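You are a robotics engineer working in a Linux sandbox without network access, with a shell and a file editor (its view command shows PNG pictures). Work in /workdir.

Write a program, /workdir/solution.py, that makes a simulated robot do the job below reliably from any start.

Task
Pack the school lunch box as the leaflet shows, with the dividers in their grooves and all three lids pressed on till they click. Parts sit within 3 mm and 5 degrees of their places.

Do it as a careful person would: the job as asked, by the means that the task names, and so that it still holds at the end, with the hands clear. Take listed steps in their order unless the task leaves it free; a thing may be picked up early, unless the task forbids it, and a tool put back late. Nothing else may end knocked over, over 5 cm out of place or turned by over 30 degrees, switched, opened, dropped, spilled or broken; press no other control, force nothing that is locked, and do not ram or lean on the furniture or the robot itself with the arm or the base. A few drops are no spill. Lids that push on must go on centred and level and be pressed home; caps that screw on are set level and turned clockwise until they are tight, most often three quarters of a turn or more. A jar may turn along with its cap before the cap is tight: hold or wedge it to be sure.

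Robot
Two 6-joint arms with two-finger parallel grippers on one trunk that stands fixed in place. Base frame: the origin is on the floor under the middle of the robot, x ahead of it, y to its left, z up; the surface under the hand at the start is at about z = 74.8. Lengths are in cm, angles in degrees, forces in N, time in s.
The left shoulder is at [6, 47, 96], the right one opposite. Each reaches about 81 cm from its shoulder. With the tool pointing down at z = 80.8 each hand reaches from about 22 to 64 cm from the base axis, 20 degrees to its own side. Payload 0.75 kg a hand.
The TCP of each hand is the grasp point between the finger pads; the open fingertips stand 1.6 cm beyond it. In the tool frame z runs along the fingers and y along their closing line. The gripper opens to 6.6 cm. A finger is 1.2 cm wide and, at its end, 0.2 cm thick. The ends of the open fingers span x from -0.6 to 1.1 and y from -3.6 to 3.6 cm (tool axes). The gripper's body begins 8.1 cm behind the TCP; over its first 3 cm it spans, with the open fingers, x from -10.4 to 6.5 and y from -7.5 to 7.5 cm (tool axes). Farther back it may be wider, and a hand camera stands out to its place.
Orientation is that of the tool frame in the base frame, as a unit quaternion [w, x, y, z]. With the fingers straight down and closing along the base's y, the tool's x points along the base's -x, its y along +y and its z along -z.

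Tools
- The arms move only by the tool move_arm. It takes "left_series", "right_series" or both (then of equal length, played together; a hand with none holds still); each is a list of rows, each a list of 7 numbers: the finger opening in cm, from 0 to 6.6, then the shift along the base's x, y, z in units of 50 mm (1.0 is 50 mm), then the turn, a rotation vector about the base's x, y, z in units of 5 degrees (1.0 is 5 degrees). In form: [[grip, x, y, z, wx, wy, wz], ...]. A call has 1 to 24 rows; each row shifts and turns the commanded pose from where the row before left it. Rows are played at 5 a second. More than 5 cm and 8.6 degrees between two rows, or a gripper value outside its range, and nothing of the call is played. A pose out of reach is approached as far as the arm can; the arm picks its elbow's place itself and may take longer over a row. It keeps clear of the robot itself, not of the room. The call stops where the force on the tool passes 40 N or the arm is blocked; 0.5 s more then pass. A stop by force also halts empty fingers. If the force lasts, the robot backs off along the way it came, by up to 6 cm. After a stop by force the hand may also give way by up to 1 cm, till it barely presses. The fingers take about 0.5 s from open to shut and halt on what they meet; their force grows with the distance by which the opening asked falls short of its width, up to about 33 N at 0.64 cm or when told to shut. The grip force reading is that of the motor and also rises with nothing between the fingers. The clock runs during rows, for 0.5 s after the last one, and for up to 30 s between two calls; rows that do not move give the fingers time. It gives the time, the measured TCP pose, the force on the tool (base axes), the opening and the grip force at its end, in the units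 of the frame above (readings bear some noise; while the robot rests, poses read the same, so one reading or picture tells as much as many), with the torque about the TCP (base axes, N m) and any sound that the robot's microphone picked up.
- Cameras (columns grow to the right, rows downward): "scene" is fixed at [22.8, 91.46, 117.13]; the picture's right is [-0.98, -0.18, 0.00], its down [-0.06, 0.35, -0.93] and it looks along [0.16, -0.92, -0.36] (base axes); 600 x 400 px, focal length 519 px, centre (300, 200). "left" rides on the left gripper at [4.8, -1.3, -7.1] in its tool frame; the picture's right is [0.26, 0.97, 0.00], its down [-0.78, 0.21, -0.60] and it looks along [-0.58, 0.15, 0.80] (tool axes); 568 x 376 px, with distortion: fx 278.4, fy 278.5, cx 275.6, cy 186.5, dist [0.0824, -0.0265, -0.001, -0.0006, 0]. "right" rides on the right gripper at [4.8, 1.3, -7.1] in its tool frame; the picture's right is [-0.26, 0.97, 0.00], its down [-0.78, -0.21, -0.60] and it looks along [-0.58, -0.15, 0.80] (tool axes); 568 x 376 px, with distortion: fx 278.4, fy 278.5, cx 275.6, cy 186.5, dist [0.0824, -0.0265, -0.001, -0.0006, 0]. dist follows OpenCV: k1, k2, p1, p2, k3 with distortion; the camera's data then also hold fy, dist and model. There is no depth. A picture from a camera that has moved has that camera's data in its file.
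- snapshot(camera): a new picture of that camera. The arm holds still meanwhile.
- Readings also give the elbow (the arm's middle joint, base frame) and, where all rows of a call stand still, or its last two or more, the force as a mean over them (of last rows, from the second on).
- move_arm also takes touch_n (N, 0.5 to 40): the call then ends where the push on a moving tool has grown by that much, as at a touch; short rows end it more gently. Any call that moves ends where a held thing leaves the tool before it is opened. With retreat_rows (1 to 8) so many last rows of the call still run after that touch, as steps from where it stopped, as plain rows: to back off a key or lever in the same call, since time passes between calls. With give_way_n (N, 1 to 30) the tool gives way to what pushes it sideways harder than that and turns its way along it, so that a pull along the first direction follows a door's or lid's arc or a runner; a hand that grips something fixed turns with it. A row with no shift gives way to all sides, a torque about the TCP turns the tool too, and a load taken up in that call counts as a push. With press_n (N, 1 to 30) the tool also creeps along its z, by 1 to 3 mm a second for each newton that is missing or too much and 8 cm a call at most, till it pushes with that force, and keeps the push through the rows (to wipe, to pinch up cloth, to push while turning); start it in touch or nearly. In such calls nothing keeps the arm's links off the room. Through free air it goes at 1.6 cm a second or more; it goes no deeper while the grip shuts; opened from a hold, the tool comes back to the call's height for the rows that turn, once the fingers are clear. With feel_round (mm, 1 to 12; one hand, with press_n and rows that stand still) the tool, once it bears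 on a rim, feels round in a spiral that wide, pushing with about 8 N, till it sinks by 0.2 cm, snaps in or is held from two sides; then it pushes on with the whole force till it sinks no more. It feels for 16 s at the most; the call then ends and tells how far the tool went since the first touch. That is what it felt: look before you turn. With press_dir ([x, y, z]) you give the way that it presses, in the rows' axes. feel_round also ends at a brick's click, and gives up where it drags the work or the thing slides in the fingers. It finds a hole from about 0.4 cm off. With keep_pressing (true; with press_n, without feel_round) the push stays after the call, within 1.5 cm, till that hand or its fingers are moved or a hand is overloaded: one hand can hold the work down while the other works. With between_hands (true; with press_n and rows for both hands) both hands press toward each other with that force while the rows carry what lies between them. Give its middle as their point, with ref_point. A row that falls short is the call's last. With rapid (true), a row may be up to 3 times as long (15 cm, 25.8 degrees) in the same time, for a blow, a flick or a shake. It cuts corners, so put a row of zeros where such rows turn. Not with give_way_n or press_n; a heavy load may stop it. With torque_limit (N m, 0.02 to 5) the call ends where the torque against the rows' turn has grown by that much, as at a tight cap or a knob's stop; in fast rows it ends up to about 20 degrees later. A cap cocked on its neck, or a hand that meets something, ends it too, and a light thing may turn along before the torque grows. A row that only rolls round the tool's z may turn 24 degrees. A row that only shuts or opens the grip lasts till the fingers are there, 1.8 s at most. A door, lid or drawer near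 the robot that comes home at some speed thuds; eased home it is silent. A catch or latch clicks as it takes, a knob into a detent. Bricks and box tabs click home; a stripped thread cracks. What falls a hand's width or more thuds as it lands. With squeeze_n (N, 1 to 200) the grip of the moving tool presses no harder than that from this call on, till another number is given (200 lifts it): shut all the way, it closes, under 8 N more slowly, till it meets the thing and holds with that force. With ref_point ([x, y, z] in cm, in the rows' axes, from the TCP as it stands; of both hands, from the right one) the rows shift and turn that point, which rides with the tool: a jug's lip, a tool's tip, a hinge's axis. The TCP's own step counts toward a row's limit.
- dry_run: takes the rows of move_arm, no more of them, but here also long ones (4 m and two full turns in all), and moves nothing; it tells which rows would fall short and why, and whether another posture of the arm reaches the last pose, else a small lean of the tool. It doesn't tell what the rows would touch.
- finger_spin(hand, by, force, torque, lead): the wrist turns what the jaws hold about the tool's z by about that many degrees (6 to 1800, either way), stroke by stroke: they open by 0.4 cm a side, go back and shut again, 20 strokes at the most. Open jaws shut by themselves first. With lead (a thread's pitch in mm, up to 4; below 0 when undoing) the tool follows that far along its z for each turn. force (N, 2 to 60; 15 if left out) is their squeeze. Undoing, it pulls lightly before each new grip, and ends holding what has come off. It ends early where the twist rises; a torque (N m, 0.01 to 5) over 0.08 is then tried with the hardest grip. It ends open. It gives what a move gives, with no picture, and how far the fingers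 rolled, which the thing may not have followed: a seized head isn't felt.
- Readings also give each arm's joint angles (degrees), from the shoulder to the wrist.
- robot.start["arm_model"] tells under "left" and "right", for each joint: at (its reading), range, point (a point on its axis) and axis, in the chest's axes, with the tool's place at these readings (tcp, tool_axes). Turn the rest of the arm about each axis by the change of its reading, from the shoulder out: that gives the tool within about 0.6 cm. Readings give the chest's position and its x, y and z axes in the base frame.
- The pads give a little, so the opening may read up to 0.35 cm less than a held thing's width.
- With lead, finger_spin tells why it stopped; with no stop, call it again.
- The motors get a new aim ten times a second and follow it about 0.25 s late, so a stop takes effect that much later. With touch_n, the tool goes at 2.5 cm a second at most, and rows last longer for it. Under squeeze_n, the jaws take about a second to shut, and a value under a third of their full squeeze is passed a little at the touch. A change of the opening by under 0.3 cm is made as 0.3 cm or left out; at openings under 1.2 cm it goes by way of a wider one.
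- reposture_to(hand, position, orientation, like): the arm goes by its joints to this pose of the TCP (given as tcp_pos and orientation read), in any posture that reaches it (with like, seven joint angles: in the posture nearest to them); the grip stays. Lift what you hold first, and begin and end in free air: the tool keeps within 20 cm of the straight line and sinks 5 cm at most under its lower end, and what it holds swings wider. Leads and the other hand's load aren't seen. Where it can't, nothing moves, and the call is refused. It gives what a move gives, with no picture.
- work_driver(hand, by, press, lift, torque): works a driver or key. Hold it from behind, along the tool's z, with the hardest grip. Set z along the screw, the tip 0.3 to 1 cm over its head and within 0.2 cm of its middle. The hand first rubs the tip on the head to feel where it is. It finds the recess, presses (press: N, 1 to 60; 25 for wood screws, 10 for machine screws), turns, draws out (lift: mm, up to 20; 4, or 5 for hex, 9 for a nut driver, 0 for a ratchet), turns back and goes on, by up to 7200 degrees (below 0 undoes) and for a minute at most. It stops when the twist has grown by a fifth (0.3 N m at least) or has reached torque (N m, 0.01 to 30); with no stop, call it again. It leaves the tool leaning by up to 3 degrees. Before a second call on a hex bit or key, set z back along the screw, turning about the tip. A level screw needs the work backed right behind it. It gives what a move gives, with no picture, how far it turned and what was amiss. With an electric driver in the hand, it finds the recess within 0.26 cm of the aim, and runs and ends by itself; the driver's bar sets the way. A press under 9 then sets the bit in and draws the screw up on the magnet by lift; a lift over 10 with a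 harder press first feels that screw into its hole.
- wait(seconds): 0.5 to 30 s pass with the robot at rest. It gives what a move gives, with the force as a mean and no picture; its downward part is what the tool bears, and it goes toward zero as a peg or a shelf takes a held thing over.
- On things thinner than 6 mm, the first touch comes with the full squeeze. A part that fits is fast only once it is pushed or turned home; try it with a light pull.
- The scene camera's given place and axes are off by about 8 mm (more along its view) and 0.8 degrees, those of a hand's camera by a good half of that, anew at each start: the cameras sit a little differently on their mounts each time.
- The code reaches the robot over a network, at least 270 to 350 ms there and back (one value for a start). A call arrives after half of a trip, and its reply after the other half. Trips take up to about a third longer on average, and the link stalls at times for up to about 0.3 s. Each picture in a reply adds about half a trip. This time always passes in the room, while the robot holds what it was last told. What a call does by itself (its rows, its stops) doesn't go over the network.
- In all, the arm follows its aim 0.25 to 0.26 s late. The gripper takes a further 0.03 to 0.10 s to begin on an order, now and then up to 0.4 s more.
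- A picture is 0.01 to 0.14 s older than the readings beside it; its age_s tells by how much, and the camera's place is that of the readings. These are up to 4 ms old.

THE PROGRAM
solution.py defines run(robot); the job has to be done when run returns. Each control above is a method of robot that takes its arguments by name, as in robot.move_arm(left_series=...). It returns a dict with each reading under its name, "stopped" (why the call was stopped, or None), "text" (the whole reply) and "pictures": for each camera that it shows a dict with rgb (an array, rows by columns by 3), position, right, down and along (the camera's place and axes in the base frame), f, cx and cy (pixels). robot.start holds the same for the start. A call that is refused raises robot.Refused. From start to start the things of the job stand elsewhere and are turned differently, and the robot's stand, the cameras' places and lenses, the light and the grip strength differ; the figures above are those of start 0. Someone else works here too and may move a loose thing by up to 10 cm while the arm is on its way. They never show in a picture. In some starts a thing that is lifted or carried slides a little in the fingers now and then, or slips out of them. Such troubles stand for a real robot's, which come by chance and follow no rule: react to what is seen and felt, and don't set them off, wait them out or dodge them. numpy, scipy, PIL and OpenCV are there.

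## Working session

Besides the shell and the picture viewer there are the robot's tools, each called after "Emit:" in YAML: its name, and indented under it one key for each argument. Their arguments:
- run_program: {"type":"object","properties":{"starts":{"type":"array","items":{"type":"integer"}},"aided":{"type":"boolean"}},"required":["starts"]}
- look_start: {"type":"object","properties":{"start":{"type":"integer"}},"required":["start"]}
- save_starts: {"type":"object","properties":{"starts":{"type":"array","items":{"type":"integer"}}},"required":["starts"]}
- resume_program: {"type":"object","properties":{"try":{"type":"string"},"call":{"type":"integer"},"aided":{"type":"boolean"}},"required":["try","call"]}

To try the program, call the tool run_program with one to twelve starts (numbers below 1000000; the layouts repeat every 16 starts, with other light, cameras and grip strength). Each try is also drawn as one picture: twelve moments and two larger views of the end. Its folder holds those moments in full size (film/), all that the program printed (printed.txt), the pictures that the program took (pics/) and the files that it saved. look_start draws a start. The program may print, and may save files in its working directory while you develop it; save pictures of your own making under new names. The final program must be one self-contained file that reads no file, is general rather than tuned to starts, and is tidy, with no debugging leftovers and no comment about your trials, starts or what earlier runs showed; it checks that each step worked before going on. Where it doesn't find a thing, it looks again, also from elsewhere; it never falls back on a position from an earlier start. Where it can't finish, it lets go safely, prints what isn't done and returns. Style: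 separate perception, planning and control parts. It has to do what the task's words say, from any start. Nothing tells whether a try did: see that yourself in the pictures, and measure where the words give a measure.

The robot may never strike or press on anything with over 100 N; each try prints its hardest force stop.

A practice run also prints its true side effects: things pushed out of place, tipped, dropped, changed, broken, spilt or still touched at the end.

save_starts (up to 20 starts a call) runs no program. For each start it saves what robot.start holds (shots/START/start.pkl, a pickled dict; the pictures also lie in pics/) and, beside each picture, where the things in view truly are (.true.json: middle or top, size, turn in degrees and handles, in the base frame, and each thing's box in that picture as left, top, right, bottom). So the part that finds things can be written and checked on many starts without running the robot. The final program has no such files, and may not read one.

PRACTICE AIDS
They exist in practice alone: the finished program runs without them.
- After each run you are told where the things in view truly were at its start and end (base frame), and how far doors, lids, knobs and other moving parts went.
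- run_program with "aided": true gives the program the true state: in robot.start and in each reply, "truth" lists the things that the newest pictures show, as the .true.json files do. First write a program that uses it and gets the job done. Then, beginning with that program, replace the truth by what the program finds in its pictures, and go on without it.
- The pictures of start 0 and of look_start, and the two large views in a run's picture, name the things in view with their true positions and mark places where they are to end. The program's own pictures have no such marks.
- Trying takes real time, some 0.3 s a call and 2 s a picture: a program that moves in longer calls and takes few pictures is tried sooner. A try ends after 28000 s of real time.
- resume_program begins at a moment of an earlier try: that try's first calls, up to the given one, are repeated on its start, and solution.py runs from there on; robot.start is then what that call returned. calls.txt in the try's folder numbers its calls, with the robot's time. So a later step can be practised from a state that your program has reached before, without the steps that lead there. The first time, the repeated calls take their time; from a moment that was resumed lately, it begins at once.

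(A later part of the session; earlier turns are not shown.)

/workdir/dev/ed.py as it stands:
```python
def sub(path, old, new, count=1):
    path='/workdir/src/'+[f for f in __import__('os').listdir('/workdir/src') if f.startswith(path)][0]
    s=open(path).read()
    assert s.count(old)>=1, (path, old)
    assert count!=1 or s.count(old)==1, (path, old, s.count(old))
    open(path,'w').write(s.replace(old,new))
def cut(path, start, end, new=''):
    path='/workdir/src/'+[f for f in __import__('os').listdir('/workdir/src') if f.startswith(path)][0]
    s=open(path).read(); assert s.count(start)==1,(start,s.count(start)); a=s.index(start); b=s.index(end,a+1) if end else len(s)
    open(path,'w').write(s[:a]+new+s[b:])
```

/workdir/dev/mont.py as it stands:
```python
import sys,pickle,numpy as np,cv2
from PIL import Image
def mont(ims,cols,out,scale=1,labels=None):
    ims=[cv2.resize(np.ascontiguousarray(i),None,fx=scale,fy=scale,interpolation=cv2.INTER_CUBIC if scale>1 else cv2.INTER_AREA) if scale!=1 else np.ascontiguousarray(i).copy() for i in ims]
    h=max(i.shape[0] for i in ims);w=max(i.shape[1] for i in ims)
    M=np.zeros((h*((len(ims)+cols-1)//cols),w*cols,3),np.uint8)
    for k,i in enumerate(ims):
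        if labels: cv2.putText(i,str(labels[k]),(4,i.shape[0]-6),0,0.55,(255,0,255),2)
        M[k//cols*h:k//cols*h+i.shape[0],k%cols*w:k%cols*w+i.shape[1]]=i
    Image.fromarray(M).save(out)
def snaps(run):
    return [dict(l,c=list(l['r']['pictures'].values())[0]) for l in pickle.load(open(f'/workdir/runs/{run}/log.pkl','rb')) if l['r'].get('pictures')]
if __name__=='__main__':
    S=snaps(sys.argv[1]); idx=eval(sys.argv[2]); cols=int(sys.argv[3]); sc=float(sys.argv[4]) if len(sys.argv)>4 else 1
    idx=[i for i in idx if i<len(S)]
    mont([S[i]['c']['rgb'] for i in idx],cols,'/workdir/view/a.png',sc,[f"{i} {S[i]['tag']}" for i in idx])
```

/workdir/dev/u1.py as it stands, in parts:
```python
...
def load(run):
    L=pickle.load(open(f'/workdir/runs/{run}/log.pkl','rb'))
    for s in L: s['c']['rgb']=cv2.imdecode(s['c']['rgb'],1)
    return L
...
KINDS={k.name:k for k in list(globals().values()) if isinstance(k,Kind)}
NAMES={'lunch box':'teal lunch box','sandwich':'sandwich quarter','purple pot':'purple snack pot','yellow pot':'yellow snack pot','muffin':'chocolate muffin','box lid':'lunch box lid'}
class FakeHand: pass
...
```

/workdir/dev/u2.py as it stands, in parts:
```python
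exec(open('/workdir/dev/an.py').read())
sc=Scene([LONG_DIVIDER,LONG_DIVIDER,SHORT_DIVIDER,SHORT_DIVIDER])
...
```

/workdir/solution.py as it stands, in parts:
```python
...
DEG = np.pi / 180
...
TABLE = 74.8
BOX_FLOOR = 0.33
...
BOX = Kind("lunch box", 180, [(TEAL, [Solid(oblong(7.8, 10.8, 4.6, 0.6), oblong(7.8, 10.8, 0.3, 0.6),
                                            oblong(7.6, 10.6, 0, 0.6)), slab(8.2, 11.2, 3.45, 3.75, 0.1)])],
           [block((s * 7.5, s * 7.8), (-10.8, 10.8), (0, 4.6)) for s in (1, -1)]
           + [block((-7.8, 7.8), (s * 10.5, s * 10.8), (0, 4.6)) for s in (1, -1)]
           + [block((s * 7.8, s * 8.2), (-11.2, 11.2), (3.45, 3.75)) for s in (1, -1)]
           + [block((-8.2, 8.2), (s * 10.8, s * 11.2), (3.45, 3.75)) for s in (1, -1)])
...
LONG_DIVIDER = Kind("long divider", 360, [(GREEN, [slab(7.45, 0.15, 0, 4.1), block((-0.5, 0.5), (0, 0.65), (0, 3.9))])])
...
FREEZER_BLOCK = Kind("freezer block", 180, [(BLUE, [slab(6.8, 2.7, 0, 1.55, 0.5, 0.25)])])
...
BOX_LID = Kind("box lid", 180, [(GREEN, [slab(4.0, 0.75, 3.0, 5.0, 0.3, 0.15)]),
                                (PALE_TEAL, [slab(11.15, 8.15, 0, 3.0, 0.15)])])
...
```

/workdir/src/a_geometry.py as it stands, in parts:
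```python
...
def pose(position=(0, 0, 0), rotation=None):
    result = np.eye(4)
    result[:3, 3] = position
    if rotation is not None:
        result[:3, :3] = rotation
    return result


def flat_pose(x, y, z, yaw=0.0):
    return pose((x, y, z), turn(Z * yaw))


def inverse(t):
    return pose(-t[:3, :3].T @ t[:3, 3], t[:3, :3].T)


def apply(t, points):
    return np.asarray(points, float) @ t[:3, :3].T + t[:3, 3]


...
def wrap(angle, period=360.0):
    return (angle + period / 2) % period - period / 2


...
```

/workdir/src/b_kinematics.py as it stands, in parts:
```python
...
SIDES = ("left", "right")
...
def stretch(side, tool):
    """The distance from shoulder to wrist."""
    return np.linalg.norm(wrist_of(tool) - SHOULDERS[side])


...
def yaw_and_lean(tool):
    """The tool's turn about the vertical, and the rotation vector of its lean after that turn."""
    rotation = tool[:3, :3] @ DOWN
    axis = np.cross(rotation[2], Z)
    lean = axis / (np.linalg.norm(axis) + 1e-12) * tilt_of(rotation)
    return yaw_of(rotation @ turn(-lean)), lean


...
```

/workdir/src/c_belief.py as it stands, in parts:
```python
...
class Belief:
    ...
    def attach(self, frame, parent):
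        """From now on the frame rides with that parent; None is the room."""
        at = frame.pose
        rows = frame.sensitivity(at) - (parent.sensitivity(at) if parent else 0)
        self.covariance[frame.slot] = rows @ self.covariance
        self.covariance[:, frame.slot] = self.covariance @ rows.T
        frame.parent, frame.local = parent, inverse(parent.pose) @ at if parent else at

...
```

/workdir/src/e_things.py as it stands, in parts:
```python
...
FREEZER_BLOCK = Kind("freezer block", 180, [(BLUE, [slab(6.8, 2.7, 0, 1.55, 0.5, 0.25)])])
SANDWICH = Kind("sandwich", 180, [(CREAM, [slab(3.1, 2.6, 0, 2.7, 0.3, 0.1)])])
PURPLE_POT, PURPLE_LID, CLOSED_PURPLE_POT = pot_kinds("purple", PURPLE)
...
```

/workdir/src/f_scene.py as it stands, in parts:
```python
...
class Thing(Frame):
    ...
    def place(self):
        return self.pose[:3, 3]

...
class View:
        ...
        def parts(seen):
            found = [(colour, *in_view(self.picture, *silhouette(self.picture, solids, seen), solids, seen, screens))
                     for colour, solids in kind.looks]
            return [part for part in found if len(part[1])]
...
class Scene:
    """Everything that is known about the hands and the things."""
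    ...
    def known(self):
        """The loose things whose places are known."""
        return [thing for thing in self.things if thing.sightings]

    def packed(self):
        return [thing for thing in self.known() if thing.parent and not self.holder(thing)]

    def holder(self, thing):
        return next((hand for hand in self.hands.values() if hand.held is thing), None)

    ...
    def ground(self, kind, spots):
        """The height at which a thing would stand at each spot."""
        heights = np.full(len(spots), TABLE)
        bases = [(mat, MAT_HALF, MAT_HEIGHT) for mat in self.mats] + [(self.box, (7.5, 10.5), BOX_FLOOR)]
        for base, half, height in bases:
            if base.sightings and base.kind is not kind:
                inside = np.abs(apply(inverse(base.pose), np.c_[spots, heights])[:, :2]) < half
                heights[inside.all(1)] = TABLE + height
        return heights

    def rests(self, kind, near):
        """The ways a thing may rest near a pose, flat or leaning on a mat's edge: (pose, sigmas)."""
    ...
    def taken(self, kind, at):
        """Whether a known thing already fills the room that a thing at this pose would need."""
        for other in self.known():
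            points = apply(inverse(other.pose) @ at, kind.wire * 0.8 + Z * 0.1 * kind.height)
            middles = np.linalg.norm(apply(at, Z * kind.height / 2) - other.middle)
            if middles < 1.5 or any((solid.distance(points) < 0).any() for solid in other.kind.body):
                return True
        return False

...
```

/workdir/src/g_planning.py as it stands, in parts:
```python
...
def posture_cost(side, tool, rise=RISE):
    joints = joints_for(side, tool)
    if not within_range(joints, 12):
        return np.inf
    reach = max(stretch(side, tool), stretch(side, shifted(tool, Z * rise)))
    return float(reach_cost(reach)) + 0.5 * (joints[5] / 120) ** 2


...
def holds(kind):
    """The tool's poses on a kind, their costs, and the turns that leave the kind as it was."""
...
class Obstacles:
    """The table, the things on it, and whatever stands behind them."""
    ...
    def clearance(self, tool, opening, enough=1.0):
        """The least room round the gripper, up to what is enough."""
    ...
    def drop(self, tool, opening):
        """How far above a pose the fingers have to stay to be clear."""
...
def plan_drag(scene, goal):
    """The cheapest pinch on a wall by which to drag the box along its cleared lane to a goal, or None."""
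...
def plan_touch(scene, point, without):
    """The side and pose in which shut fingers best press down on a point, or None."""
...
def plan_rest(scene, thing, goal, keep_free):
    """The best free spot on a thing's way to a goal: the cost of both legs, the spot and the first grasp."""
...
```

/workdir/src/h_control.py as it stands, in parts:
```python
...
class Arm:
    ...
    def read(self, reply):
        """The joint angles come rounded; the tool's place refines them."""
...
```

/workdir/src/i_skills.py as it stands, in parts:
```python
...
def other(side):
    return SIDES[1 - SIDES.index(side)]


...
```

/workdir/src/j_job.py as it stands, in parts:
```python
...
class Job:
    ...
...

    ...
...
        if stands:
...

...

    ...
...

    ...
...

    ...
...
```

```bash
        tool = plan_post(self.scene, idle.hand, arm.hand, points)
        if tool is None:
            self.mover.park(idle)
            return None
        distance, angle = gap(idle.pose, tool)
        if distance > 1.5 or angle > 5:
            self.mover.rise(idle)
            path = self.mover.route(idle, tool)
            if not all(arms_apart(idle.side, step, arm.side, arm.pose) for step in path[::2]):
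                self.mover.park(idle)
                path = self.mover.route(idle, tool)
            self.mover.check(idle, idle.follow(path))
        return idle

    def close_in(self, thing, grasp):
        """Bring the open fingers round a thing, looking twice on the way; False if the grasp no longer fits."""
        arm, planned, verdicts = self.arms[grasp.side], grasp.tool_on(thing), []
        self.mover.rise(arm)
        arm.set_grip(grasp.opening, squeeze_n=200)
        self.mover.travel(arm, shifted(planned, Z * RISE))
        for height in (thing.kind.height + 1.2 - apply(grasp.hold, FINGERTIP)[2], 0):
            verdicts.append(self.look(arm, thing, afresh=not verdicts and thing.kind is not BOX and not thing.parent))
            if verdicts[-1] is False or verdicts == [None, None]:
                self.lose(thing)
            tool = grasp.tool_on(thing)
            distance, angle = gap(tool, planned)
            if distance > 1.5 or angle > 10 or Obstacles(self.scene, [thing]).clearance(tool, grasp.opening) < -0.2:
                return False
            self.mover.go(arm, shifted(tool, Z * height))
        return True

    def shut(self, arm, thing, grasp):
        grip = GRIPS[thing.kind]
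        arm.set_grip(0, 9 if grip.squeeze < 20 else 4, squeeze_n=grip.squeeze)
        if not max(grip.width - 0.7 - 0.6 * grip.spare, 0.08) < arm.hand.opening < grip.width + 0.45:
            arm.set_grip(grasp.opening, 4)
            self.lose(thing)

    def take(self, thing, grasp, lift=2.0):
        """Grip a thing and lift it; False if that has to be planned anew."""
        arm = self.arms[grasp.side]
        if not self.close_in(thing, grasp):
            return False
        self.shut(arm, thing, grasp)
        off = step_of(grasp.hold @ inverse(arm.pose) @ thing.pose @ grasp.first_turn) * [1, 0, 1, 0, 1, 0]
        self.scene.belief.reset(thing, arm.hand.tool, inverse(grasp.hold) @ nudge(off), [0.12, 0.05, 0.12, 0.6, 1.5, 0.6])
        arm.hand.held = thing
        self.mover.go(arm, shifted(arm.pose, Z * lift), 0.7)
        self.check_hold(arm)
        return True

    def check_hold(self, arm):
        """Look at the held thing; the opening tells whether it is still there."""
        thing = arm.hand.held
        if arm.hand.opening < max(GRIPS[thing.kind].width - 2, 0.05):
            self.scene.belief.attach(thing, None)
            arm.hand.held = None
            arm.set_grip(OPEN, squeeze_n=200)
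            self.lose(thing)
        self.look(arm, thing)

    def servo(self, arm, goal, offset, tolerance, watcher):
        """Bring the held thing to a pose in a goal's frame, by what both cameras show."""
        thing = arm.hand.held
        for attempt in range(4):
            self.check_hold(arm)
            if watcher:
                self.look(watcher, thing)
            miss = step_of(inverse(goal.pose @ offset) @ thing.pose)
            lever = DEG * thing.kind.radius * (1 if thing.kind.period else 0.5)
            if max(np.abs(miss[:2]).max(), abs(miss[2]) / 2, np.abs(miss[3:]).max() * lever) < tolerance:
                break
            if attempt < 3:
                self.mover.go(arm, goal.pose @ offset @ inverse(thing.local), 0.5)
        return miss

    def carry(self, arm, goal, offset):
        """Take the held thing to a pose in a goal's frame, where the other hand can watch it."""
        thing, watcher = arm.hand.held, None
        for _ in range(3):
            tool = goal.pose @ offset @ inverse(thing.local)
            if posture_cost(arm.side, tool, 2) == np.inf:
                break
            self.mover.travel(arm, shifted(tool, Z * max(self.mover.cruising_height(arm, tool) - tool[2, 3], 0)))
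            self.check_hold(arm)
            if goal.base:
                watcher = self.post(arm, apply(goal.pose @ offset, thing.kind.wire[::10]))
            if watcher:
                self.look(watcher, thing)
            tool = goal.pose @ offset @ inverse(thing.local)
            if np.linalg.norm((tool - arm.pose)[:2, 3]) < 1.5:
                self.mover.go(arm, tool)
                return watcher
        raise Trouble(f"the {thing.kind.name} can't be brought to its place")

    def let_go(self, arm, goal, fall):
        """Open the fingers a little and draw them up; the thing is then believed at its goal's height."""
        thing, grip = arm.hand.held, GRIPS[arm.hand.held.kind]
        off = step_of(inverse(goal.pose) @ thing.pose) * [1, 1, 0, 0, 0, 1]
        arm.set_grip(min(grip.release, arm.hand.opening + 1.3), 5)
        arm.hand.held = None
        slack = 0.12 + 0.1 * fall
        self.scene.belief.reset(thing, goal.base, goal.local @ nudge(off), [slack, slack, 0.1, 0.7, 0.7, 1 + fall])
        self.mover.go(arm, shifted(arm.pose, Z * 3.0), 0.7)
        self.mover.rise(arm)

    def set_down(self, arm, goal, over):
        """Lower the held thing from a height over its goal as far as the fingers fit, and let go."""
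        thing, grip = arm.hand.held, GRIPS[arm.hand.held.kind]
        watcher = self.carry(arm, goal, pose(Z * over))
        if goal.base:
            self.servo(arm, goal, pose(Z * over), 0.1 if thing.kind in LIDS else 0.15, watcher)
        fall = min(Obstacles(self.scene).drop(goal.pose @ inverse(thing.local), grip.release), over)
        if goal.base and fall + 0.6 < over and thing.kind not in LIDS:
            self.mover.go(arm, goal.pose @ pose(Z * (fall + 0.5)) @ inverse(thing.local), 0.7)
            self.servo(arm, goal, pose(Z * (fall + 0.5)), 0.1, watcher)
        self.mover.check(arm, arm.go(goal.pose @ pose(Z * (fall + 0.05)) @ inverse(thing.local), 0.4, free=False))
        self.let_go(arm, goal, fall)

    def shift(self, thing, goal):
        """Put right a thing that stands a little off its goal; False if the fingers don't fit round it."""
        goal = goal.nearest(thing)
        grasp = plan_shift(self.scene, thing, goal.pose)
        if grasp is None or not self.take(thing, grasp, 0.15):
            return False
        arm, goal = self.arms[grasp.side], goal.turned(grasp.last_turn)
        watcher = self.post(arm, apply(goal.pose, thing.kind.wire[::10]))
        self.servo(arm, goal, pose(Z * 0.1), 0.09, watcher)
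        self.let_go(arm, goal, 0)
        return True

    def slot_in(self, arm, goal):
        """Put a divider in its grooves: one corner goes first and feels for the wall, which lines up the other."""
        thing = arm.hand.held
        half, rim = thing.kind.wire[:, 0].max(), BOX.height - BOX_FLOOR
        if thing.kind is LONG_DIVIDER:
            lead = np.sign(goal.pose[0, 0])
        else:
            lead = np.sign(goal.local[1, 0] * goal.local[1, 3])

        def tipped(angle, past, depth):
            """The leading edge is that far past its place where it crosses the rim, and that deep under it."""
            return pose((lead * (half + past), 0, rim), about_y(lead * angle)) @ pose((-lead * half, 0, -depth))

        angle = 0.65 / half / DEG
        watcher = self.carry(arm, goal, tipped(angle, -0.2, -0.6))
        self.servo(arm, goal, tipped(angle, -0.2, -0.6), 0.1, watcher)
        to_tool = inverse(thing.local)
        self.mover.go(arm, goal.pose @ tipped(angle, -0.15, 0.7) @ to_tool, 0.4)
        steps = [tipped(angle, 0.25, 0.7), tipped(angle / 2, 0.33, 0.75), tipped(0, 0.38, 0.9), tipped(0, 0.33, 1.6)]
        self.mover.check(arm, arm.follow([arm.pose] + [goal.pose @ step @ to_tool for step in steps], 0.15, False))
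        self.scene.belief.doubt(self.scene.box, [0.25, 0.25, 0, 0, 0, 0.7])
        self.scene.belief.doubt(thing, [0.05, 0, 0.05, 0, 1.0, 0])
        if watcher:
            self.look(watcher, thing)
        self.check_hold(arm)
        miss = step_of(inverse(goal.pose) @ thing.pose)
        if abs(miss[4]) * DEG * half > 0.3 or miss[2] > rim - 1.0 or abs(miss[1]) > 0.35:
            raise Trouble(f"the {thing.kind.name} missed its grooves")
        self.mover.check(arm, arm.go(shifted(arm.pose, Z * (0.1 - miss[2])), 0.5, free=False))
        self.let_go(arm, goal, 0)

    def drag(self, goal):
        """Slide the box to a goal by one of its walls."""
        box, grasp = self.scene.box, plan_drag(self.scene, goal)
        if grasp is None:
            raise Trouble("the box can't be gripped")
        if not self.close_in(box, grasp):
            return
        arm = self.arms[grasp.side]
        self.shut(arm, box, grasp)
        on_hand = inverse(arm.pose) @ box.pose
        stopped = arm.go(goal @ inverse(on_hand), 0.8, free=False)
        reached = arm.pose @ on_hand
        self.scene.belief.reset(box, None, flat_pose(*reached[:2, 3], TABLE, yaw_of(reached)), Scene.FLAT * [1, 1, 1, 1, 1, 0.6])
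        arm.set_grip(grasp.opening, 4)
        self.mover.check(arm, stopped)
        self.inspect(box)

    def touch(self, thing, point):
        """Set the shut fingers of the better arm on a point of a thing's top."""
        plan = plan_touch(self.scene, apply(thing.pose, point), [thing])
        if plan is None:
            raise Trouble(f"the {thing.kind.name} can't be reached with a fingertip")
        arm, on_thing = self.arms[plan[0]], inverse(thing.pose) @ plan[1]
        self.mover.rise(arm)
        arm.set_grip(0, squeeze_n=200)
        self.mover.travel(arm, shifted(plan[1], Z * 1.5))
        if self.look(arm, thing) is False or gap(thing.pose @ on_thing, plan[1])[0] > 1.5:
            self.lose(thing)
        self.mover.go(arm, shifted(thing.pose @ on_thing, Z * 0.4), 0.5)
        self.mover.check(arm, arm.go(shifted(thing.pose @ on_thing, Z * -0.15), 0.3, free=False))
        return arm

    def withdraw(self, arm):
        self.mover.go(arm, shifted(arm.pose, Z * 2.0), 0.7)
        self.mover.rise(arm)
        arm.set_grip(OPEN)

    def press(self, lid, forces):
        """Press on the middle of a lid, harder each time, till it clicks."""
        arm, clicks = self.touch(lid, Z * lid.kind.height), self.clicks
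        for force in forces:
            if arm.push(force) or self.clicks > clicks:
                break
        self.scene.belief.doubt(lid, [0.1, 0.1, 0.2, 1, 1, 0])
        self.scene.belief.doubt(lid.parent, [0.15, 0.15, 0, 0, 0, 0])
        self.withdraw(arm)

    def slide(self, thing, point, shift):
        """Slide a flat thing along under a fingertip."""
        arm = self.touch(thing, point)
        start = shifted(arm.pose, Z * -0.3)
        stopped = arm.follow(line(arm.pose, start)[:-1] + line(start, shifted(start, shift)), 0.6, False)
        thing.local = shifted(thing.local, shift @ (thing.parent.pose[:3, :3] if thing.parent else np.eye(3)))
        self.scene.belief.doubt(thing, Scene.FLAT * [1, 1, 0, 0, 0, 1])
        self.withdraw(arm)
        self.mover.check(arm, stopped)
        self.inspect(thing)
EOF
cat > src/j_job.py <<'EOF'


# =============================================================================
# The job
# =============================================================================
class Step:
    """A step of the leaflet: a kind, and its place in the box, whose x points away from the robot."""

    def __init__(self, kind, x, y, z, yaw=0, on=BOX, closed=None):
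        self.kind, self.local, self.on, self.closed = kind, flat_pose(x, y, z, yaw), on, closed
        self.thing, self.done = None, False
        self.shifts = self.presses = 0


def leaflet():
    on_block, on_pot = BOX_FLOOR + FREEZER_BLOCK.height, BOX_FLOOR + POT_LID_SEAT
    return [Step(LONG_DIVIDER, 0, 3.6, BOX_FLOOR), Step(LONG_DIVIDER, 0, -3.6, BOX_FLOOR, 180),
            Step(SHORT_DIVIDER, 0, 7.125, BOX_FLOOR, 90), Step(SHORT_DIVIDER, 0, -7.125, BOX_FLOOR, 90),
            Step(FREEZER_BLOCK, 0, 0, BOX_FLOOR),
            Step(SANDWICH, 3.5, 0, on_block), Step(SANDWICH, -3.5, 0, on_block),
            Step(PURPLE_POT, 3.83, 7.13, BOX_FLOOR), Step(YELLOW_POT, -3.83, 7.13, BOX_FLOOR),
            Step(PURPLE_LID, 3.83, 7.13, on_pot, on=PURPLE_POT, closed=CLOSED_PURPLE_POT),
            Step(YELLOW_LID, -3.83, 7.13, on_pot, on=YELLOW_POT, closed=CLOSED_YELLOW_POT),
            Step(MUFFIN, 3.83, -7.13, BOX_FLOOR), Step(SATSUMA, -3.83, -7.13, BOX_FLOOR),
            Step(BOX_LID, 0, 0, 3.9, 90)]


class Job:
    """Works through the leaflet. Each move is chosen by what was last seen, so that mishaps are made good."""
    MOVES = 16  # at most, for one step
    PRESSES = [(10, 15, 20, 26), (26, 33), (42,), (50,)]

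    def __init__(self, robot):
        self.steps = leaflet()
        self.scene = Scene([step.kind for step in self.steps])
        self.mover = Mover(robot, self.scene)
        self.surveyor, self.handler = Surveyor(self.mover), Handler(self.mover)
        self.station, self.tray = None, None

    def work(self):
        self.persist(self.survey, "the things aren't to be found")
        for step in self.steps:
            self.pack(step)

    def persist(self, move, complaint):
        """Make one move after another till one tells that all is well."""
        for _ in range(self.MOVES):
            try:
                if move():
                    return
            except Trouble as trouble:
                print(f"Going on after a mishap: {trouble}.")
        raise Trouble(complaint)

    def survey(self):
        self.surveyor.begin()
        stands = [thing.place for thing in self.scene.known() if thing.kind in DIVIDERS + (BOX_LID,)]
        if stands:
            self.tray = min(self.scene.mats, key=lambda mat: np.linalg.norm(mat.place - np.mean(stands, 0)))
        return bool(stands)

    def pack(self, step):
        self.persist(lambda: self.advance(step), f"the {step.kind.name} can't be put in its place")
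        step.done = True
        if step.closed:
            pot_step = self.step_of(step.on)
            pot_step.thing.kind, pot_step.shifts, step.thing.sightings = step.closed, 0, 0
            self.pack(pot_step)

    def step_of(self, kind):
        return next(step for step in self.steps if step.kind is kind)

    def goal(self, step):
        if step.on is BOX:
            return Goal(self.scene.box, step.local)
        return Goal(self.step_of(step.on).thing, pose(Z * POT_LID_SEAT))

    def free_things(self, kind):
        taken = [step.thing for step in self.steps]
        return [thing for thing in self.scene.parts if thing.kind is kind and thing not in taken]

    def advance(self, step):
        """Make the next move of a step; True once nothing is left to do."""
        self.find_missing(step)
        if not self.settle_box():
            return False
        step.thing = step.thing or self.choose(step)
        thing, goal = step.thing, self.goal(step)
        sideways, height, turned, tilt = goal.miss(thing)
        if thing.kind in DIVIDERS:
            seated = sideways < 0.3 and height < 0.3 and max(turned, tilt) < 3.5
        else:
            seated = sideways < (0.35 if thing.kind in LIDS else 1.3) and height < 0.5 and tilt < 8
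        if not seated or thing.parent is not goal.base:
            self.bring(step)
        elif thing.kind in LIDS:
            return self.close(step)
        elif thing.kind not in DIVIDERS and (sideways > 0.18 + 0.02 * step.shifts or turned > 3.5) and step.shifts < 4:
            self.correct(step)
        else:
            return True
        return False

    def find_missing(self, step):
        """Empty the hands, and look for whatever this step needs and has no known place."""
        for arm in self.mover.arms.values():
            if arm.hand.held and arm.hand.held.kind not in DIVIDERS:
                self.put_back(arm)
        wanted = [self.scene.box, self.goal(step).base] + ([step.thing] if step.thing else self.free_things(step.kind))
        for thing in [thing for thing in wanted if not thing.sightings]:
            if not self.surveyor.look_around([thing], thing.place if thing.place.any() else None):
                raise Trouble(f"the {thing.kind.name} isn't to be seen")

    def settle_box(self):
        """Bring the box to where both arms reach well; True once it stands there."""
        box = self.scene.box
        if self.station is not None and gap(box.pose, self.station)[0] < 2.5 or any(
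                arm.hand.held for arm in self.mover.arms.values()):
            return True
        tasks = [(step.kind, [thing.pose for thing in [step.thing] + self.free_things(step.kind) if thing and thing.sightings],
                  step.local) for step in self.steps if not step.done]
        self.station = plan_station(self.scene, [task for task in tasks if task[1]])
        if gap(box.pose, self.station)[0] < 0.1:
            return True
        if self.clear(lane(box, self.station)):
            self.handler.drag(self.station)
        return False

    def choose(self, step):
        def cost(thing):
            grasp = plan_grasp(self.scene, thing, thing.pose, self.goal(step).pose)
            return grasp.cost if grasp else 100 + transfer_costs(thing.kind, thing.pose, self.goal(step).pose)[0]
        things = self.free_things(step.kind)
        return min(things, key=cost) if len(things) > 1 else things[0]

    def keep_free(self):
        """The areas where nothing is to be set down."""
        return [footprint(MAT, self.tray.pose), lane(self.scene.box, self.station)]

    def move_to(self, thing, spot, grasp):
        self.origin = Goal(None, thing.pose @ grasp.first_turn)
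        if self.handler.take(thing, grasp):
            self.handler.set_down(self.mover.arms[grasp.side], Goal(None, spot @ grasp.last_turn), 2.0)

    def put_back(self, arm):
        self.handler.set_down(arm, self.origin, 2.0)

    def clear(self, area, sparing=None):
        """Set aside one of the things in an area; True if there is none."""
        things = [thing for thing in in_the_way(self.scene, area) if thing is not sparing]
        plans = [(plan_rest(self.scene, thing, self.station @ self.step_of(thing.kind).local,
                            self.keep_free() + [area]), thing) for thing in things]
        if plans:
            (_, spot, grasp), thing = min(plans, key=lambda plan: plan[0][0])
            if grasp is None:
                raise Trouble(f"the {thing.kind.name} is in the way and can't be set aside")
            self.move_to(thing, spot, grasp)
        return not plans

    def bring(self, step):
        """Take a step's thing to its place, or make a move that gets it within reach."""
        thing, goal, scene = step.thing, self.goal(step), self.scene
        holder = scene.holder(thing)
        if not holder:
            grasp = plan_grasp(scene, thing, thing.pose, goal.pose, without=[goal.base] * bool(step.closed))
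            if thing.kind not in DIVIDERS and self.prepare(thing, goal, grasp):
                return
            if grasp is None:
                raise Trouble(f"the {thing.kind.name} can't be reached")
            self.origin, step.aim = Goal(None, thing.pose @ grasp.first_turn), goal.turned(grasp.last_turn)
            if not self.handler.take(thing, grasp):
                return
        arm = self.mover.arms[scene.holder(thing).side]
        step.clicks, step.shifts = self.handler.clicks, 0
        if thing.kind in DIVIDERS:
            self.handler.slot_in(arm, step.aim)
        else:
            over = 1.3 if thing.kind in LIDS else BOX.height + 0.6 - step.local[2, 3]
            self.handler.set_down(arm, step.aim, over)
        self.handler.inspect(thing)

    def prepare(self, thing, goal, grasp):
        """Where a grasp is poor or there is none, make a move that allows a better one; False if none does."""
        cost = grasp.cost if grasp else np.inf
        if cost < 9:
            return False
        fall = fall_cost(2.3) * (thing.kind is FREEZER_BLOCK)
        relayed, spot, first = plan_rest(self.scene, thing, goal.pose, self.keep_free())
        if relayed + fall + EXTRA_MOVE < min(cost, 40 + fall):
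            self.move_to(thing, spot, first)
        elif grasp:
            return False
        elif handling_costs(thing.kind, thing.pose)[0] > 12 and thing.kind is FREEZER_BLOCK:
            point, shift = plan_draw(thing)
            if self.clear(footprint(thing.kind, thing.pose, shifted(thing.pose, shift), margin=2.0), thing):
                self.handler.slide(thing, point, shift)
        elif all(self.clear(footprint(thing.kind, thing.pose, margin=margin), thing) for margin in (3, 7)):
            if first is None:
                return False
            self.move_to(thing, spot, first)
        return True

    def correct(self, step):
        """Shift a thing that stands in its compartment, but not close enough to its place."""
        thing, goal = step.thing, self.goal(step)
        step.shifts += 1
        if thing.kind is FREEZER_BLOCK:
            self.handler.slide(thing, Z * thing.kind.height, (goal.pose[:3, 3] - thing.place) * [1, 1, 0])
        elif self.handler.shift(thing, goal):
            self.handler.inspect(thing)

    def close(self, step):
        """Press a lid that lies on centred and level; True once it has clicked."""
        if self.handler.clicks > step.clicks:
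            return True
        if step.presses >= len(self.PRESSES):
            step.presses = 0
            self.bring(step)
            return False
        step.presses += 1
        self.handler.press(step.thing, self.PRESSES[step.presses - 1])
        self.handler.inspect(step.thing)
        return False

    def stand_back(self):
        """Set down whatever is held, and take both hands away."""
        for arm in self.mover.arms.values():
            for move in [self.put_back] * bool(arm.hand.held) + [self.mover.park]:
                try:
                    move(arm)
                except Trouble as trouble:
                    print(f"While standing back, {trouble}.")


def run(robot):
    job = Job(robot)
    try:
        job.work()
    except (Trouble, robot.Refused) as trouble:
        print(f"Giving up: {trouble}.")
    job.stand_back()
    left = [step.kind.name for step in job.steps if not step.done]
    print("Not done: " + ", ".join(left) + "." if left else "The lunch box is packed and closed.")
EOF
python3 - <<'EOF'
exec(open('/workdir/dev/ed.py').read())
cut('f','    def reconsider(','    def follow(','''    def reconsider(self, view, thing):
        """From close by, decide anew which way round a thing is and whether it leans; True if it was seen."""
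        found = []
        if thing.kind.period == 360 or len(self.rests(thing.kind, thing.pose)) > 1:
            found = self.weigh(view, thing.kind, thing.pose, view.screens(thing), 0.3)
        if found:
            self.adopt(view, thing, max(found, key=lambda entry: entry[0]))
        return bool(found)

''')
sub('f','''Picture({**pictures[0], "rgb": np.sort([data["rgb"] for data in pictures], 0)[-2]})''','''Picture({**pictures[0].data, "rgb": np.sort([picture.rgb for picture in pictures], 0)[-2]})''')
sub('d','''        self.rgb = np.asarray(data["rgb"])''','''        self.data = data
        self.rgb = np.asarray(data["rgb"])''')
EOF
grep -n "near_edge\|far_edge\|packed" src/*.py | cut -c1-160
```

```text
src/f_scene.py:80:        likely = picture.inside(pixels) & (ahead[:, 2] > 3) & (places[:, 0] < scene.far_edge)
src/f_scene.py:140:    def near_edge(self, mats):
src/f_scene.py:162:        self.near_edge, self.far_edge = 0.0, 85.0
src/f_scene.py:168:    def packed(self):
src/f_scene.py:181:        self.near_edge = table_map.near_edge(self.mats)
src/f_scene.py:182:        self.far_edge = max(apply(mat.pose, MAT.foot)[:, 0].max() for mat in self.mats) + 3
src/g_planning.py:138:        self.far_edge = scene.far_edge
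src/g_planning.py:145:        room = min(enough, heights.min(), (self.far_edge + 2 + heights / 2 - corners[:, 0]).min())
src/g_planning.py:230:    before, after = Obstacles(scene, cleared), Obstacles(scene, cleared + scene.packed())
src/g_planning.py:259:        low, high = self.cells([(scene.near_edge, sideways.min()), (scene.far_edge, sideways.max())])
src/g_planning.py:307:    places = itertools.product(np.arange(scene.near_edge + 9, scene.near_edge + 22), box.place[1] + np.arange(-16, 17))
src/g_planning.py:325:    spots = np.array(list(itertools.product(np.arange(scene.near_edge + 3, scene.far_edge - 3), np.arange(-60, 60))))
src/g_planning.py:343:        second = first and plan_grasp(scene, thing, poses[index], goal, without=[scene.box] + scene.packed())
src/j_job.py:243:    print("Not done: " + ", ".join(left) + "." if left else "The lunch box is packed and closed.")
```

```bash
cd /workdir && python3 - <<'EOF'
exec(open('/workdir/dev/ed.py').read())
sub('j','''        if not seated or thing.parent is not goal.base:
            self.bring(step)
        elif thing.kind in LIDS:''','''        if not seated or self.scene.holder(thing):
            self.bring(step)
        elif thing.parent is not goal.base:
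            self.scene.belief.attach(thing, goal.base)
        elif thing.kind in LIDS:''')
sub('f','''        for other in self.known():
            points = apply(inverse(other.pose)''','''        for other in [other for other in self.known() if not (kind is BOX and other.parent)]:
            points = apply(inverse(other.pose)''')
sub('f','''        for base, half, height in bases:
''','''        bases += [(part, (7.5, 3.0), BOX_FLOOR + part.kind.height) for part in self.packed() if part.kind is FREEZER_BLOCK]
        for base, half, height in bases:
''')
sub('j','self.thing, self.done = None, False\n        self.shifts = self.presses = 0','self.thing, self.aim, self.done = None, None, False\n        self.shifts = self.presses = self.clicks = 0')
sub('j','self.station, self.tray = None, None','self.station = self.tray = self.origin = None')
EOF
cat > dev/stub.py <<'EOF'
exec(open('/workdir/dev/an.py').read())
import re,ast,time
NAMES={'lunch box':'teal lunch box','sandwich':'sandwich quarter','purple pot':'purple snack pot','yellow pot':'yellow snack pot','muffin':'chocolate muffin','box lid':'lunch box lid'}
def layouts():
    out={}
    for l in open('/workdir/truths.txt'):
        m=re.match(r'== start (\d+)',l)
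        if m: cur=out[int(m[1])]=[]; continue
        m=re.match(r'\s+(.*?)\s+(\[.*?\]) (\[.*?\]) (\S+) (\S+)',l)
        if m: cur.append((m[1],ast.literal_eval(m[2]),ast.literal_eval(m[3]),float(m[4]),float(m[5])))
    return out
class R: 
    start=pickle.load(open('/workdir/shots/0/start.pkl','rb')); Refused=KeyError
def make(n,lay):
    job=Job(R); sc=job.scene; lay=list(lay)
    b=[t for t in lay if t[0]=='teal lunch box'][0]; bx,by=b[1][:2]
    for m,name,dy in zip(sc.mats,('white draining board','grey snack board'),(30,-30)):
        t=[t for t in lay if t[0]==name]
        m.local=flat_pose(*t[0][1][:2],TABLE,t[0][3]+90) if t else flat_pose(bx,by+dy,TABLE); m.sightings=1
        if not t and dy>0:
            l=[t for t in lay if t[0]=='lunch box lid']
            if l: m.local=flat_pose(*l[0][1][:2],TABLE,wrap(l[0][3]+90,180))@flat_pose(-5.2,0,0)
    sc.near_edge=bx-19.7; sc.far_edge=bx+17.5
    for th in sc.things:
        t=[t for t in lay if t[0]==NAMES.get(th.kind.name,th.kind.name)]
        if not t: print('  missing',th.kind.name); continue
        t=t[0]; lay.remove(t); yaw=t[3]+(0 if th.kind is BOX_LID else 90)
        if th.kind is LONG_DIVIDER: yaw=t[3]-90
        P=flat_pose(*t[1][:2],t[1][2]-t[2][2]/2,yaw)
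        if t[4]>3:
            c=[r for r,s in sc.rests(th.kind,P) if s is Scene.LEANING]
            if c: P=c[0]
        th.local=P; th.sightings=3
    H=job.handler; log=[]
    def g(gr): y,l=yaw_and_lean(gr.hold); return f'{gr.side[0]}{gr.cost:.0f}/l{-l[1]:.0f}'
    def take(thing,grasp,lift=2):
        hand=sc.hands[grasp.side]; hand.held=thing; log.append(f'{thing.kind.name}:{g(grasp)}'); return True
    def set_down(arm,goal,over=0):
        t=arm.hand.held; arm.hand.held=None; t.parent,t.local=goal.base,goal.local
        if not goal.base: log[-1]+=f'->ASIDE{goal.pose[:2,3]}'
    def drag(goal): log.append(f'DRAG{goal[:2,3]} {g(plan_drag(sc,goal))}'); sc.box.local=goal
    def press(lid,f): job.mover.arms['left'].clicks+=1; assert plan_touch(sc,apply(lid.pose,Z*lid.kind.height),[lid])
    def slide(thing,point,shift):
        p=apply(thing.pose,point); assert plan_touch(sc,p,[thing]); d=p+shift-(thing.place+0.35*shift); d[2]=0; d/=np.linalg.norm(d)
        thing.local=flat_pose(*(p+shift-d*abs(point[0]))[:2],thing.place[2],np.arctan2(d[1],d[0])/DEG); log.append(f'SLIDE{thing.place[:2]}')
    H.take,H.set_down,H.slot_in,H.drag,H.press,H.slide=take,set_down,set_down,drag,press,slide
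    H.inspect=lambda t:None; job.surveyor.begin=lambda:None
    job.surveyor.look_around=lambda *a:False
    return job,log
if __name__=='__main__':
    L=layouts()
    for n in map(int,sys.argv[1:]):
        job,log=make(n,L[n]); t=time.time(); Job.MOVES=10
        try: job.work()
        except Trouble as e: log.append(f'FAIL {e}')
        print(n,f'{time.time()-t:.0f}s',' | '.join(log).replace('divider','d').replace('sandwich','sw').replace('purple','P').replace('yellow','Y'),flush=True)
EOF
(python3 dev/stub.py 0 1 2 3 4 5 6 7 > tmp/s1.txt 2>&1 &  python3 dev/stub.py 8 9 10 11 12 13 14 15 > tmp/s2.txt 2>&1; wait); cat tmp/s1.txt tmp/s2.txt | uniq -c | cut -c1-700
```

```text
      1 g_planning.py:199: RuntimeWarning: invalid value encountered in scalar subtract
      1 0 6s sw:r3/l15->ASIDE[ 56.5 -33. ] | DRAG[35.5 -0.2] l0/l5 | long d:l1/l5 | long d:l4/l25 | short d:l0/l5 | short d:l3/l30 | freezer block:r12/l25 | sw:r3/l20 | sw:r1/l10 | P pot:r2/l35 | Y pot:r1/l25 | P pot lid:r3/l35 | Y pot lid:r2/l25 | muffin:r1/l5 | satsuma:r2/l-0 | box lid:l1/l20
      7 Going on after a mishap: the freezer block can't be reached.
      1 1 7s sw:r0/l5->ASIDE[34.5 -7. ] | DRAG[35.5  9.8] l0/l-0 | long d:l1/l-0 | long d:l1/l-0 | short d:l0/l-0 | short d:l1/l10 | P pot:l5/l45->ASIDE[49.5 23. ] | Y pot:r0/l10->ASIDE[ 40.5 -21. ] | P pot lid:r12/l45->ASIDE[49.5  6. ] | FAIL the freezer block can't be put in its place
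      7 Going on after a mishap: the freezer block can't be reached.
      1 2 6s satsuma:l0/l10->ASIDE[35.5 18. ] | DRAG[40.5  0.8] l1/l15 | long d:l1/l15 | long d:l4/l30 | short d:l1/l10 | short d:l4/l35 | Y pot:r0/l10->ASIDE[ 48.5 -26. ] | P pot:r1/l20->ASIDE[ 48.5 -17. ] | P pot lid:r1/l20->ASIDE[ 46.5 -36. ] | FAIL the freezer block can't be put in its place
      1 3 6s P pot:r1/l15->ASIDE[ 48.5 -17. ] | DRAG[35.5 -0.2] l0/l5 | long d:l1/l5 | long d:l4/l25 | short d:l0/l5 | short d:l3/l30 | freezer block:r12/l25 | sw:r3/l15 | sw:r4/l5 | P pot:r3/l35 | Y pot:r1/l25 | P pot lid:r3/l30 | Y pot lid:r2/l25 | muffin:r0/l5 | satsuma:r2/l-0 | box lid:l1/l20
      1 4 6s muffin:r0/l-0->ASIDE[ 40.5 -23. ] | DRAG[35.5 -0.2] l0/l5 | long d:l1/l5 | long d:l4/l25 | short d:l0/l5 | short d:l3/l30 | freezer block:r12/l25 | sw:r3/l15 | sw:r4/l-0 | P pot:r2/l35 | Y pot:r1/l25 | P pot lid:r3/l30 | Y pot lid:r2/l25 | muffin:r1/l5 | satsuma:r2/l-0 | box lid:l1/l20
      1 5 5s DRAG[35.5  1.8] l0/l5 | long d:l1/l-0 | long d:l3/l-15 | short d:l0/l-0 | short d:l2/l30 | freezer block:r12/l25 | sw:r4/l20 | sw:r2/l10 | P pot:r3/l35 | Y pot:r2/l30 | P pot lid:r4/l35 | Y pot lid:r3/l30 | muffin:r1/l5 | satsuma:r2/l-0 | box lid:l1/l15
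      1 6 7s sw:r0/l-0->ASIDE[ 40.5 -17. ] | DRAG[35.5 -0.2] l0/l5 | long d:l1/l5 | long d:l4/l-20 | short d:l0/l5 | short d:l3/l30 | freezer block:r12/l25 | sw:r3/l20 | sw:r2/l10 | P pot:r2/l35 | Y pot:r1/l25 | P pot lid:r3/l30 | Y pot lid:r2/l25 | muffin:r1/l5 | satsuma:r2/l-0 | box lid:l1/l20
      1 7 6s sw:r0/l-0->ASIDE[ 35.5 -17. ] | DRAG[35.5 -0.2] l0/l5 | long d:l1/l5 | long d:l4/l25 | short d:l0/l5 | short d:l3/l30 | freezer block:r12/l25 | sw:r3/l20 | sw:r2/l-10 | P pot:r3/l35 | Y pot:r1/l25 | P pot lid:r3/l30 | Y pot lid:r2/l25 | muffin:r1/l5 | satsuma:r2/l-0 | box lid:l1/l20
      1 g_planning.py:199: RuntimeWarning: invalid value encountered in scalar subtract
      1 8 6s P pot:r0/l10->ASIDE[ 48.5 -17. ] | DRAG[35.5 -0.2] l0/l5 | long d:l1/l5 | long d:l4/l25 | short d:l0/l5 | short d:l3/l30 | freezer block:r12/l25 | sw:r3/l-15 | sw:r4/l-0 | P pot:r3/l35 | Y pot:r1/l25 | P pot lid:r3/l30 | Y pot lid:r2/l25 | muffin:r1/l5 | satsuma:r2/l-0 | box lid:l1/l20
      1 9 6s DRAG[36.5 -0.2] r1/l-5 | long d:l1/l10 | long d:l4/l25 | short d:l0/l5 | short d:l3/l35 | freezer block:r11/l15 | sw:r3/l20 | sw:r2/l10 | P pot:r4/l30 | Y pot:r2/l25 | P pot lid:r3/l35 | Y pot lid:r2/l25 | muffin:r1/l5 | satsuma:r2/l-0 | box lid:l1/l20
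      7 Going on after a mishap: the freezer block can't be reached.
      1 10 8s sw:r1/l-10->ASIDE[ 54.5 -27. ] | DRAG[40.5 -2.2] r2/l-10 | long d:l2/l20 | long d:l6/l35 | short d:l1/l15 | short d:l5/l40 | sw:r1/l15->ASIDE[ 52.5 -18. ] | Y pot:r0/l5->ASIDE[ 43.5 -19. ] | sw:r1/l25->ASIDE[ 55.5 -14. ] | FAIL the freezer block can't be put in its place
      1 11 6s satsuma:r0/l-0->ASIDE[ 45.5 -25. ] | DRAG[40.5 -2.2] l2/l20 | long d:l2/l20 | long d:l6/l35 | short d:l1/l15 | short d:l5/l40 | freezer block:r15/l30 | sw:r3/l20 | sw:r2/l10 | P pot:r3/l35 | Y pot:r2/l30 | P pot lid:r4/l35 | Y pot lid:r2/l25 | muffin:r1/l5 | satsuma:r2/l-0 | box lid:l3/l35
      5 Going on after a mishap: the purple pot lid is in the way and can't be set aside.
      1 12 5s sw:r1/l25->ASIDE[ 50.5 -27. ] | DRAG[45.5  4.8] l1/l15 | long d:l1/l15 | long d:l3/l30 | short d:l1/l10 | short d:l4/l35 | Y pot:r1/l25->ASIDE[ 45.5 -12. ] | P pot:r4/l45->ASIDE[58.5 -4. ] | SLIDE[ 62.87 -19.82] | Y pot lid:r2/l30->ASIDE[ 56.5 -12. ] | sw:r0/l-0->ASIDE[ 47.5 -29. ] | FAIL the freezer block can't be put in its place
      1 13 6s satsuma:r0/l10->ASIDE[ 37.5 -12. ] | DRAG[35.5  4.8] l0/l5 | long d:l1/l-0 | long d:l2/l-10 | short d:l0/l-0 | short d:l2/l20 | freezer block:r16/l25 | sw:r7/l30 | sw:r5/l-15 | P pot:l2/l30 | Y pot:r3/l35 | P pot lid:r5/l45 | Y pot lid:r4/l35 | muffin:r1/l15 | satsuma:r3/l-0 | box lid:l1/l10
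      7 Going on after a mishap: the freezer block can't be reached.
      1 14 5s sw:l1/l20->ASIDE[59.5 26. ] | DRAG[35.5  9.8] l0/l-0 | long d:l1/l-0 | long d:l1/l-0 | short d:l0/l-0 | short d:l1/l10 | Y pot:r0/l10->ASIDE[35.5 -7. ] | P pot:l5/l45->ASIDE[49.5 23. ] | P pot lid:r12/l45->ASIDE[49.5  6. ] | FAIL the freezer block can't be put in its place
      1 15 8s satsuma:r0/l-0->ASIDE[ 44.5 -26. ] | P pot:r0/l5->ASIDE[ 47.5 -46. ] | DRAG[35.5 -2.2] r1/l-5 | long d:l1/l10 | long d:l5/l30 | short d:l0/l5 | short d:l4/l35 | freezer block:r10/l15 | sw:r2/l20 | sw:r1/l-0 | P pot:r2/l30 | Y pot:r1/l25 | P pot lid:r2/l30 | Y pot lid:r2/l20 | muffin:r0/l5 | satsuma:r2/l-0 | box lid:l2/l25
```

```bash
cd /workdir && cat > dev/u3.py <<'EOF'
__name__='x'
exec(open('/workdir/dev/stub.py').read())
L=layouts()
for n in (1,2,12):
    job,log=make(n,L[n]); job.survey()
    for st in job.steps[:4]: job.pack(st)
    sc=job.scene; f=sc.parts[4]; goal=job.goal(job.steps[4]); tools,costs,turns=holds(FREEZER_BLOCK); ob=Obstacles(sc,[f])
    print(n,f.place,goal.pose[:3,3],log[:2])
    for t,c in list(zip(tools,costs))[::2]:
        row=[]
        for side in SIDES:
            a=[(posture_cost(side,f.pose@u@t),ob.clearance(f.pose@u@t,6.6),stretch(side,f.pose@u@t)) for u in turns]; b=[(posture_cost(side,goal.pose@u@t),ob.drop(goal.pose@u@t,5.85)) for u in turns]
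            row.append((np.array(min(a,key=lambda x:x[2])),np.array(min(b))))
        print(round(-yaw_and_lean(t)[1][1]),round(c,1),*row[0],*row[1])
    print(plan_rest(sc,f,goal.pose,job.keep_free()))
EOF
python3 dev/u3.py
```

```text
1 [ 56.5 -10.6  76. ] [35.5   9.8  75.13] ['sandwich:r0/l5->ASIDE[34.5 -7. ]', 'DRAG[35.5  9.8] l0/l-0']
-25 1.9 [  inf  0.23 69.85] [0.27 2.76] [  inf  0.44 57.29] [ inf 2.76]
-15 0.7 [  inf  0.44 72.28] [0.32 2.67] [  inf  0.5  59.01] [ inf 2.67]
-5 0.1 [  inf  0.58 74.93] [0.08 2.55] [  inf  0.57 60.98] [ inf 2.55]
5 0.0 [  inf  0.58 75.59] [0.11 2.53] [  inf  0.57 61.49] [ inf 2.53]
15 0.4 [  inf  0.52 72.91] [0.17 2.63] [  inf  0.5  59.47] [ inf 2.63]
25 1.0 [  inf  0.28 70.42] [0.28 2.76] [  inf  0.42 57.68] [ inf 2.76]
35 2.0 [  inf -0.27 68.22] [0.43 2.86] [  inf -0.23 56.21] [ inf 2.86]
45 3.2 [  inf -0.2  66.41] [0.58 3.05] [  inf -0.4  55.11] [ inf 3.05]
(inf, None, None)
2 [ 62.5 -20.4  76. ] [40.5   0.8  75.13] ['satsuma:l0/l10->ASIDE[35.5 18. ]', 'DRAG[40.5  0.8] l1/l15']
-25 1.9 [  inf  0.23 81.01] [0.91 2.76] [  inf  0.44 59.08] [1.7  2.76]
-15 0.7 [  inf  0.44 83.52] [1.97 2.67] [  inf  0.5  60.19] [3.04 2.67]
-5 0.1 [  inf  0.58 86.23] [3.64 2.55] [  inf  0.57 61.54] [ inf 2.55]
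5 0.0 [  inf  0.58 86.91] [3.69 2.53] [  inf  0.57 61.91] [ inf 2.53]
15 0.4 [  inf  0.52 84.17] [1.98 2.63] [ inf  0.5 60.5] [3.13 2.63]
25 1.0 [  inf  0.28 81.6 ] [0.93 2.76] [  inf  0.42 59.32] [1.8  2.76]
35 2.0 [  inf -0.27 79.31] [0.46 2.86] [  inf -0.23 58.43] [1.02 2.86]
45 3.2 [ inf -0.2 77.4] [0.41 3.05] [  inf -0.4  57.87] [0.69 3.05]
(inf, None, None)
12 [ 67.5 -15.4  76. ] [45.5   4.8  75.13] ['sandwich:r1/l25->ASIDE[ 50.5 -27. ]', 'DRAG[45.5  4.8] l1/l15']
-25 1.9 [  inf  0.23 81.22] [0.75 2.76] [  inf  0.44 65.4 ] [ inf 2.76]
-15 0.7 [  inf  0.44 83.52] [1.84 2.67] [  inf  0.5  66.67] [ inf 2.67]
-5 0.1 [  inf  0.58 86.02] [3.66 2.55] [  inf  0.57 68.16] [ inf 2.55]
5 0.0 [  inf  0.58 86.65] [3.71 2.53] [  inf  0.57 68.55] [ inf 2.53]
15 0.4 [  inf  0.52 84.12] [1.8  2.63] [  inf  0.5  67.01] [ inf 2.63]
25 1.0 [  inf  0.28 81.76] [0.7  2.76] [  inf  0.42 65.69] [ inf 2.76]
35 2.0 [  inf -0.27 79.68] [0.31 2.86] [  inf -0.23 64.64] [ inf 2.86]
45 3.2 [  inf -0.2  77.96] [0.4  3.05] [ inf -0.4 63.9] [ inf 3.05]
(inf, None, None)g_planning.py:199: RuntimeWarning: invalid value encountered in scalar subtract
```

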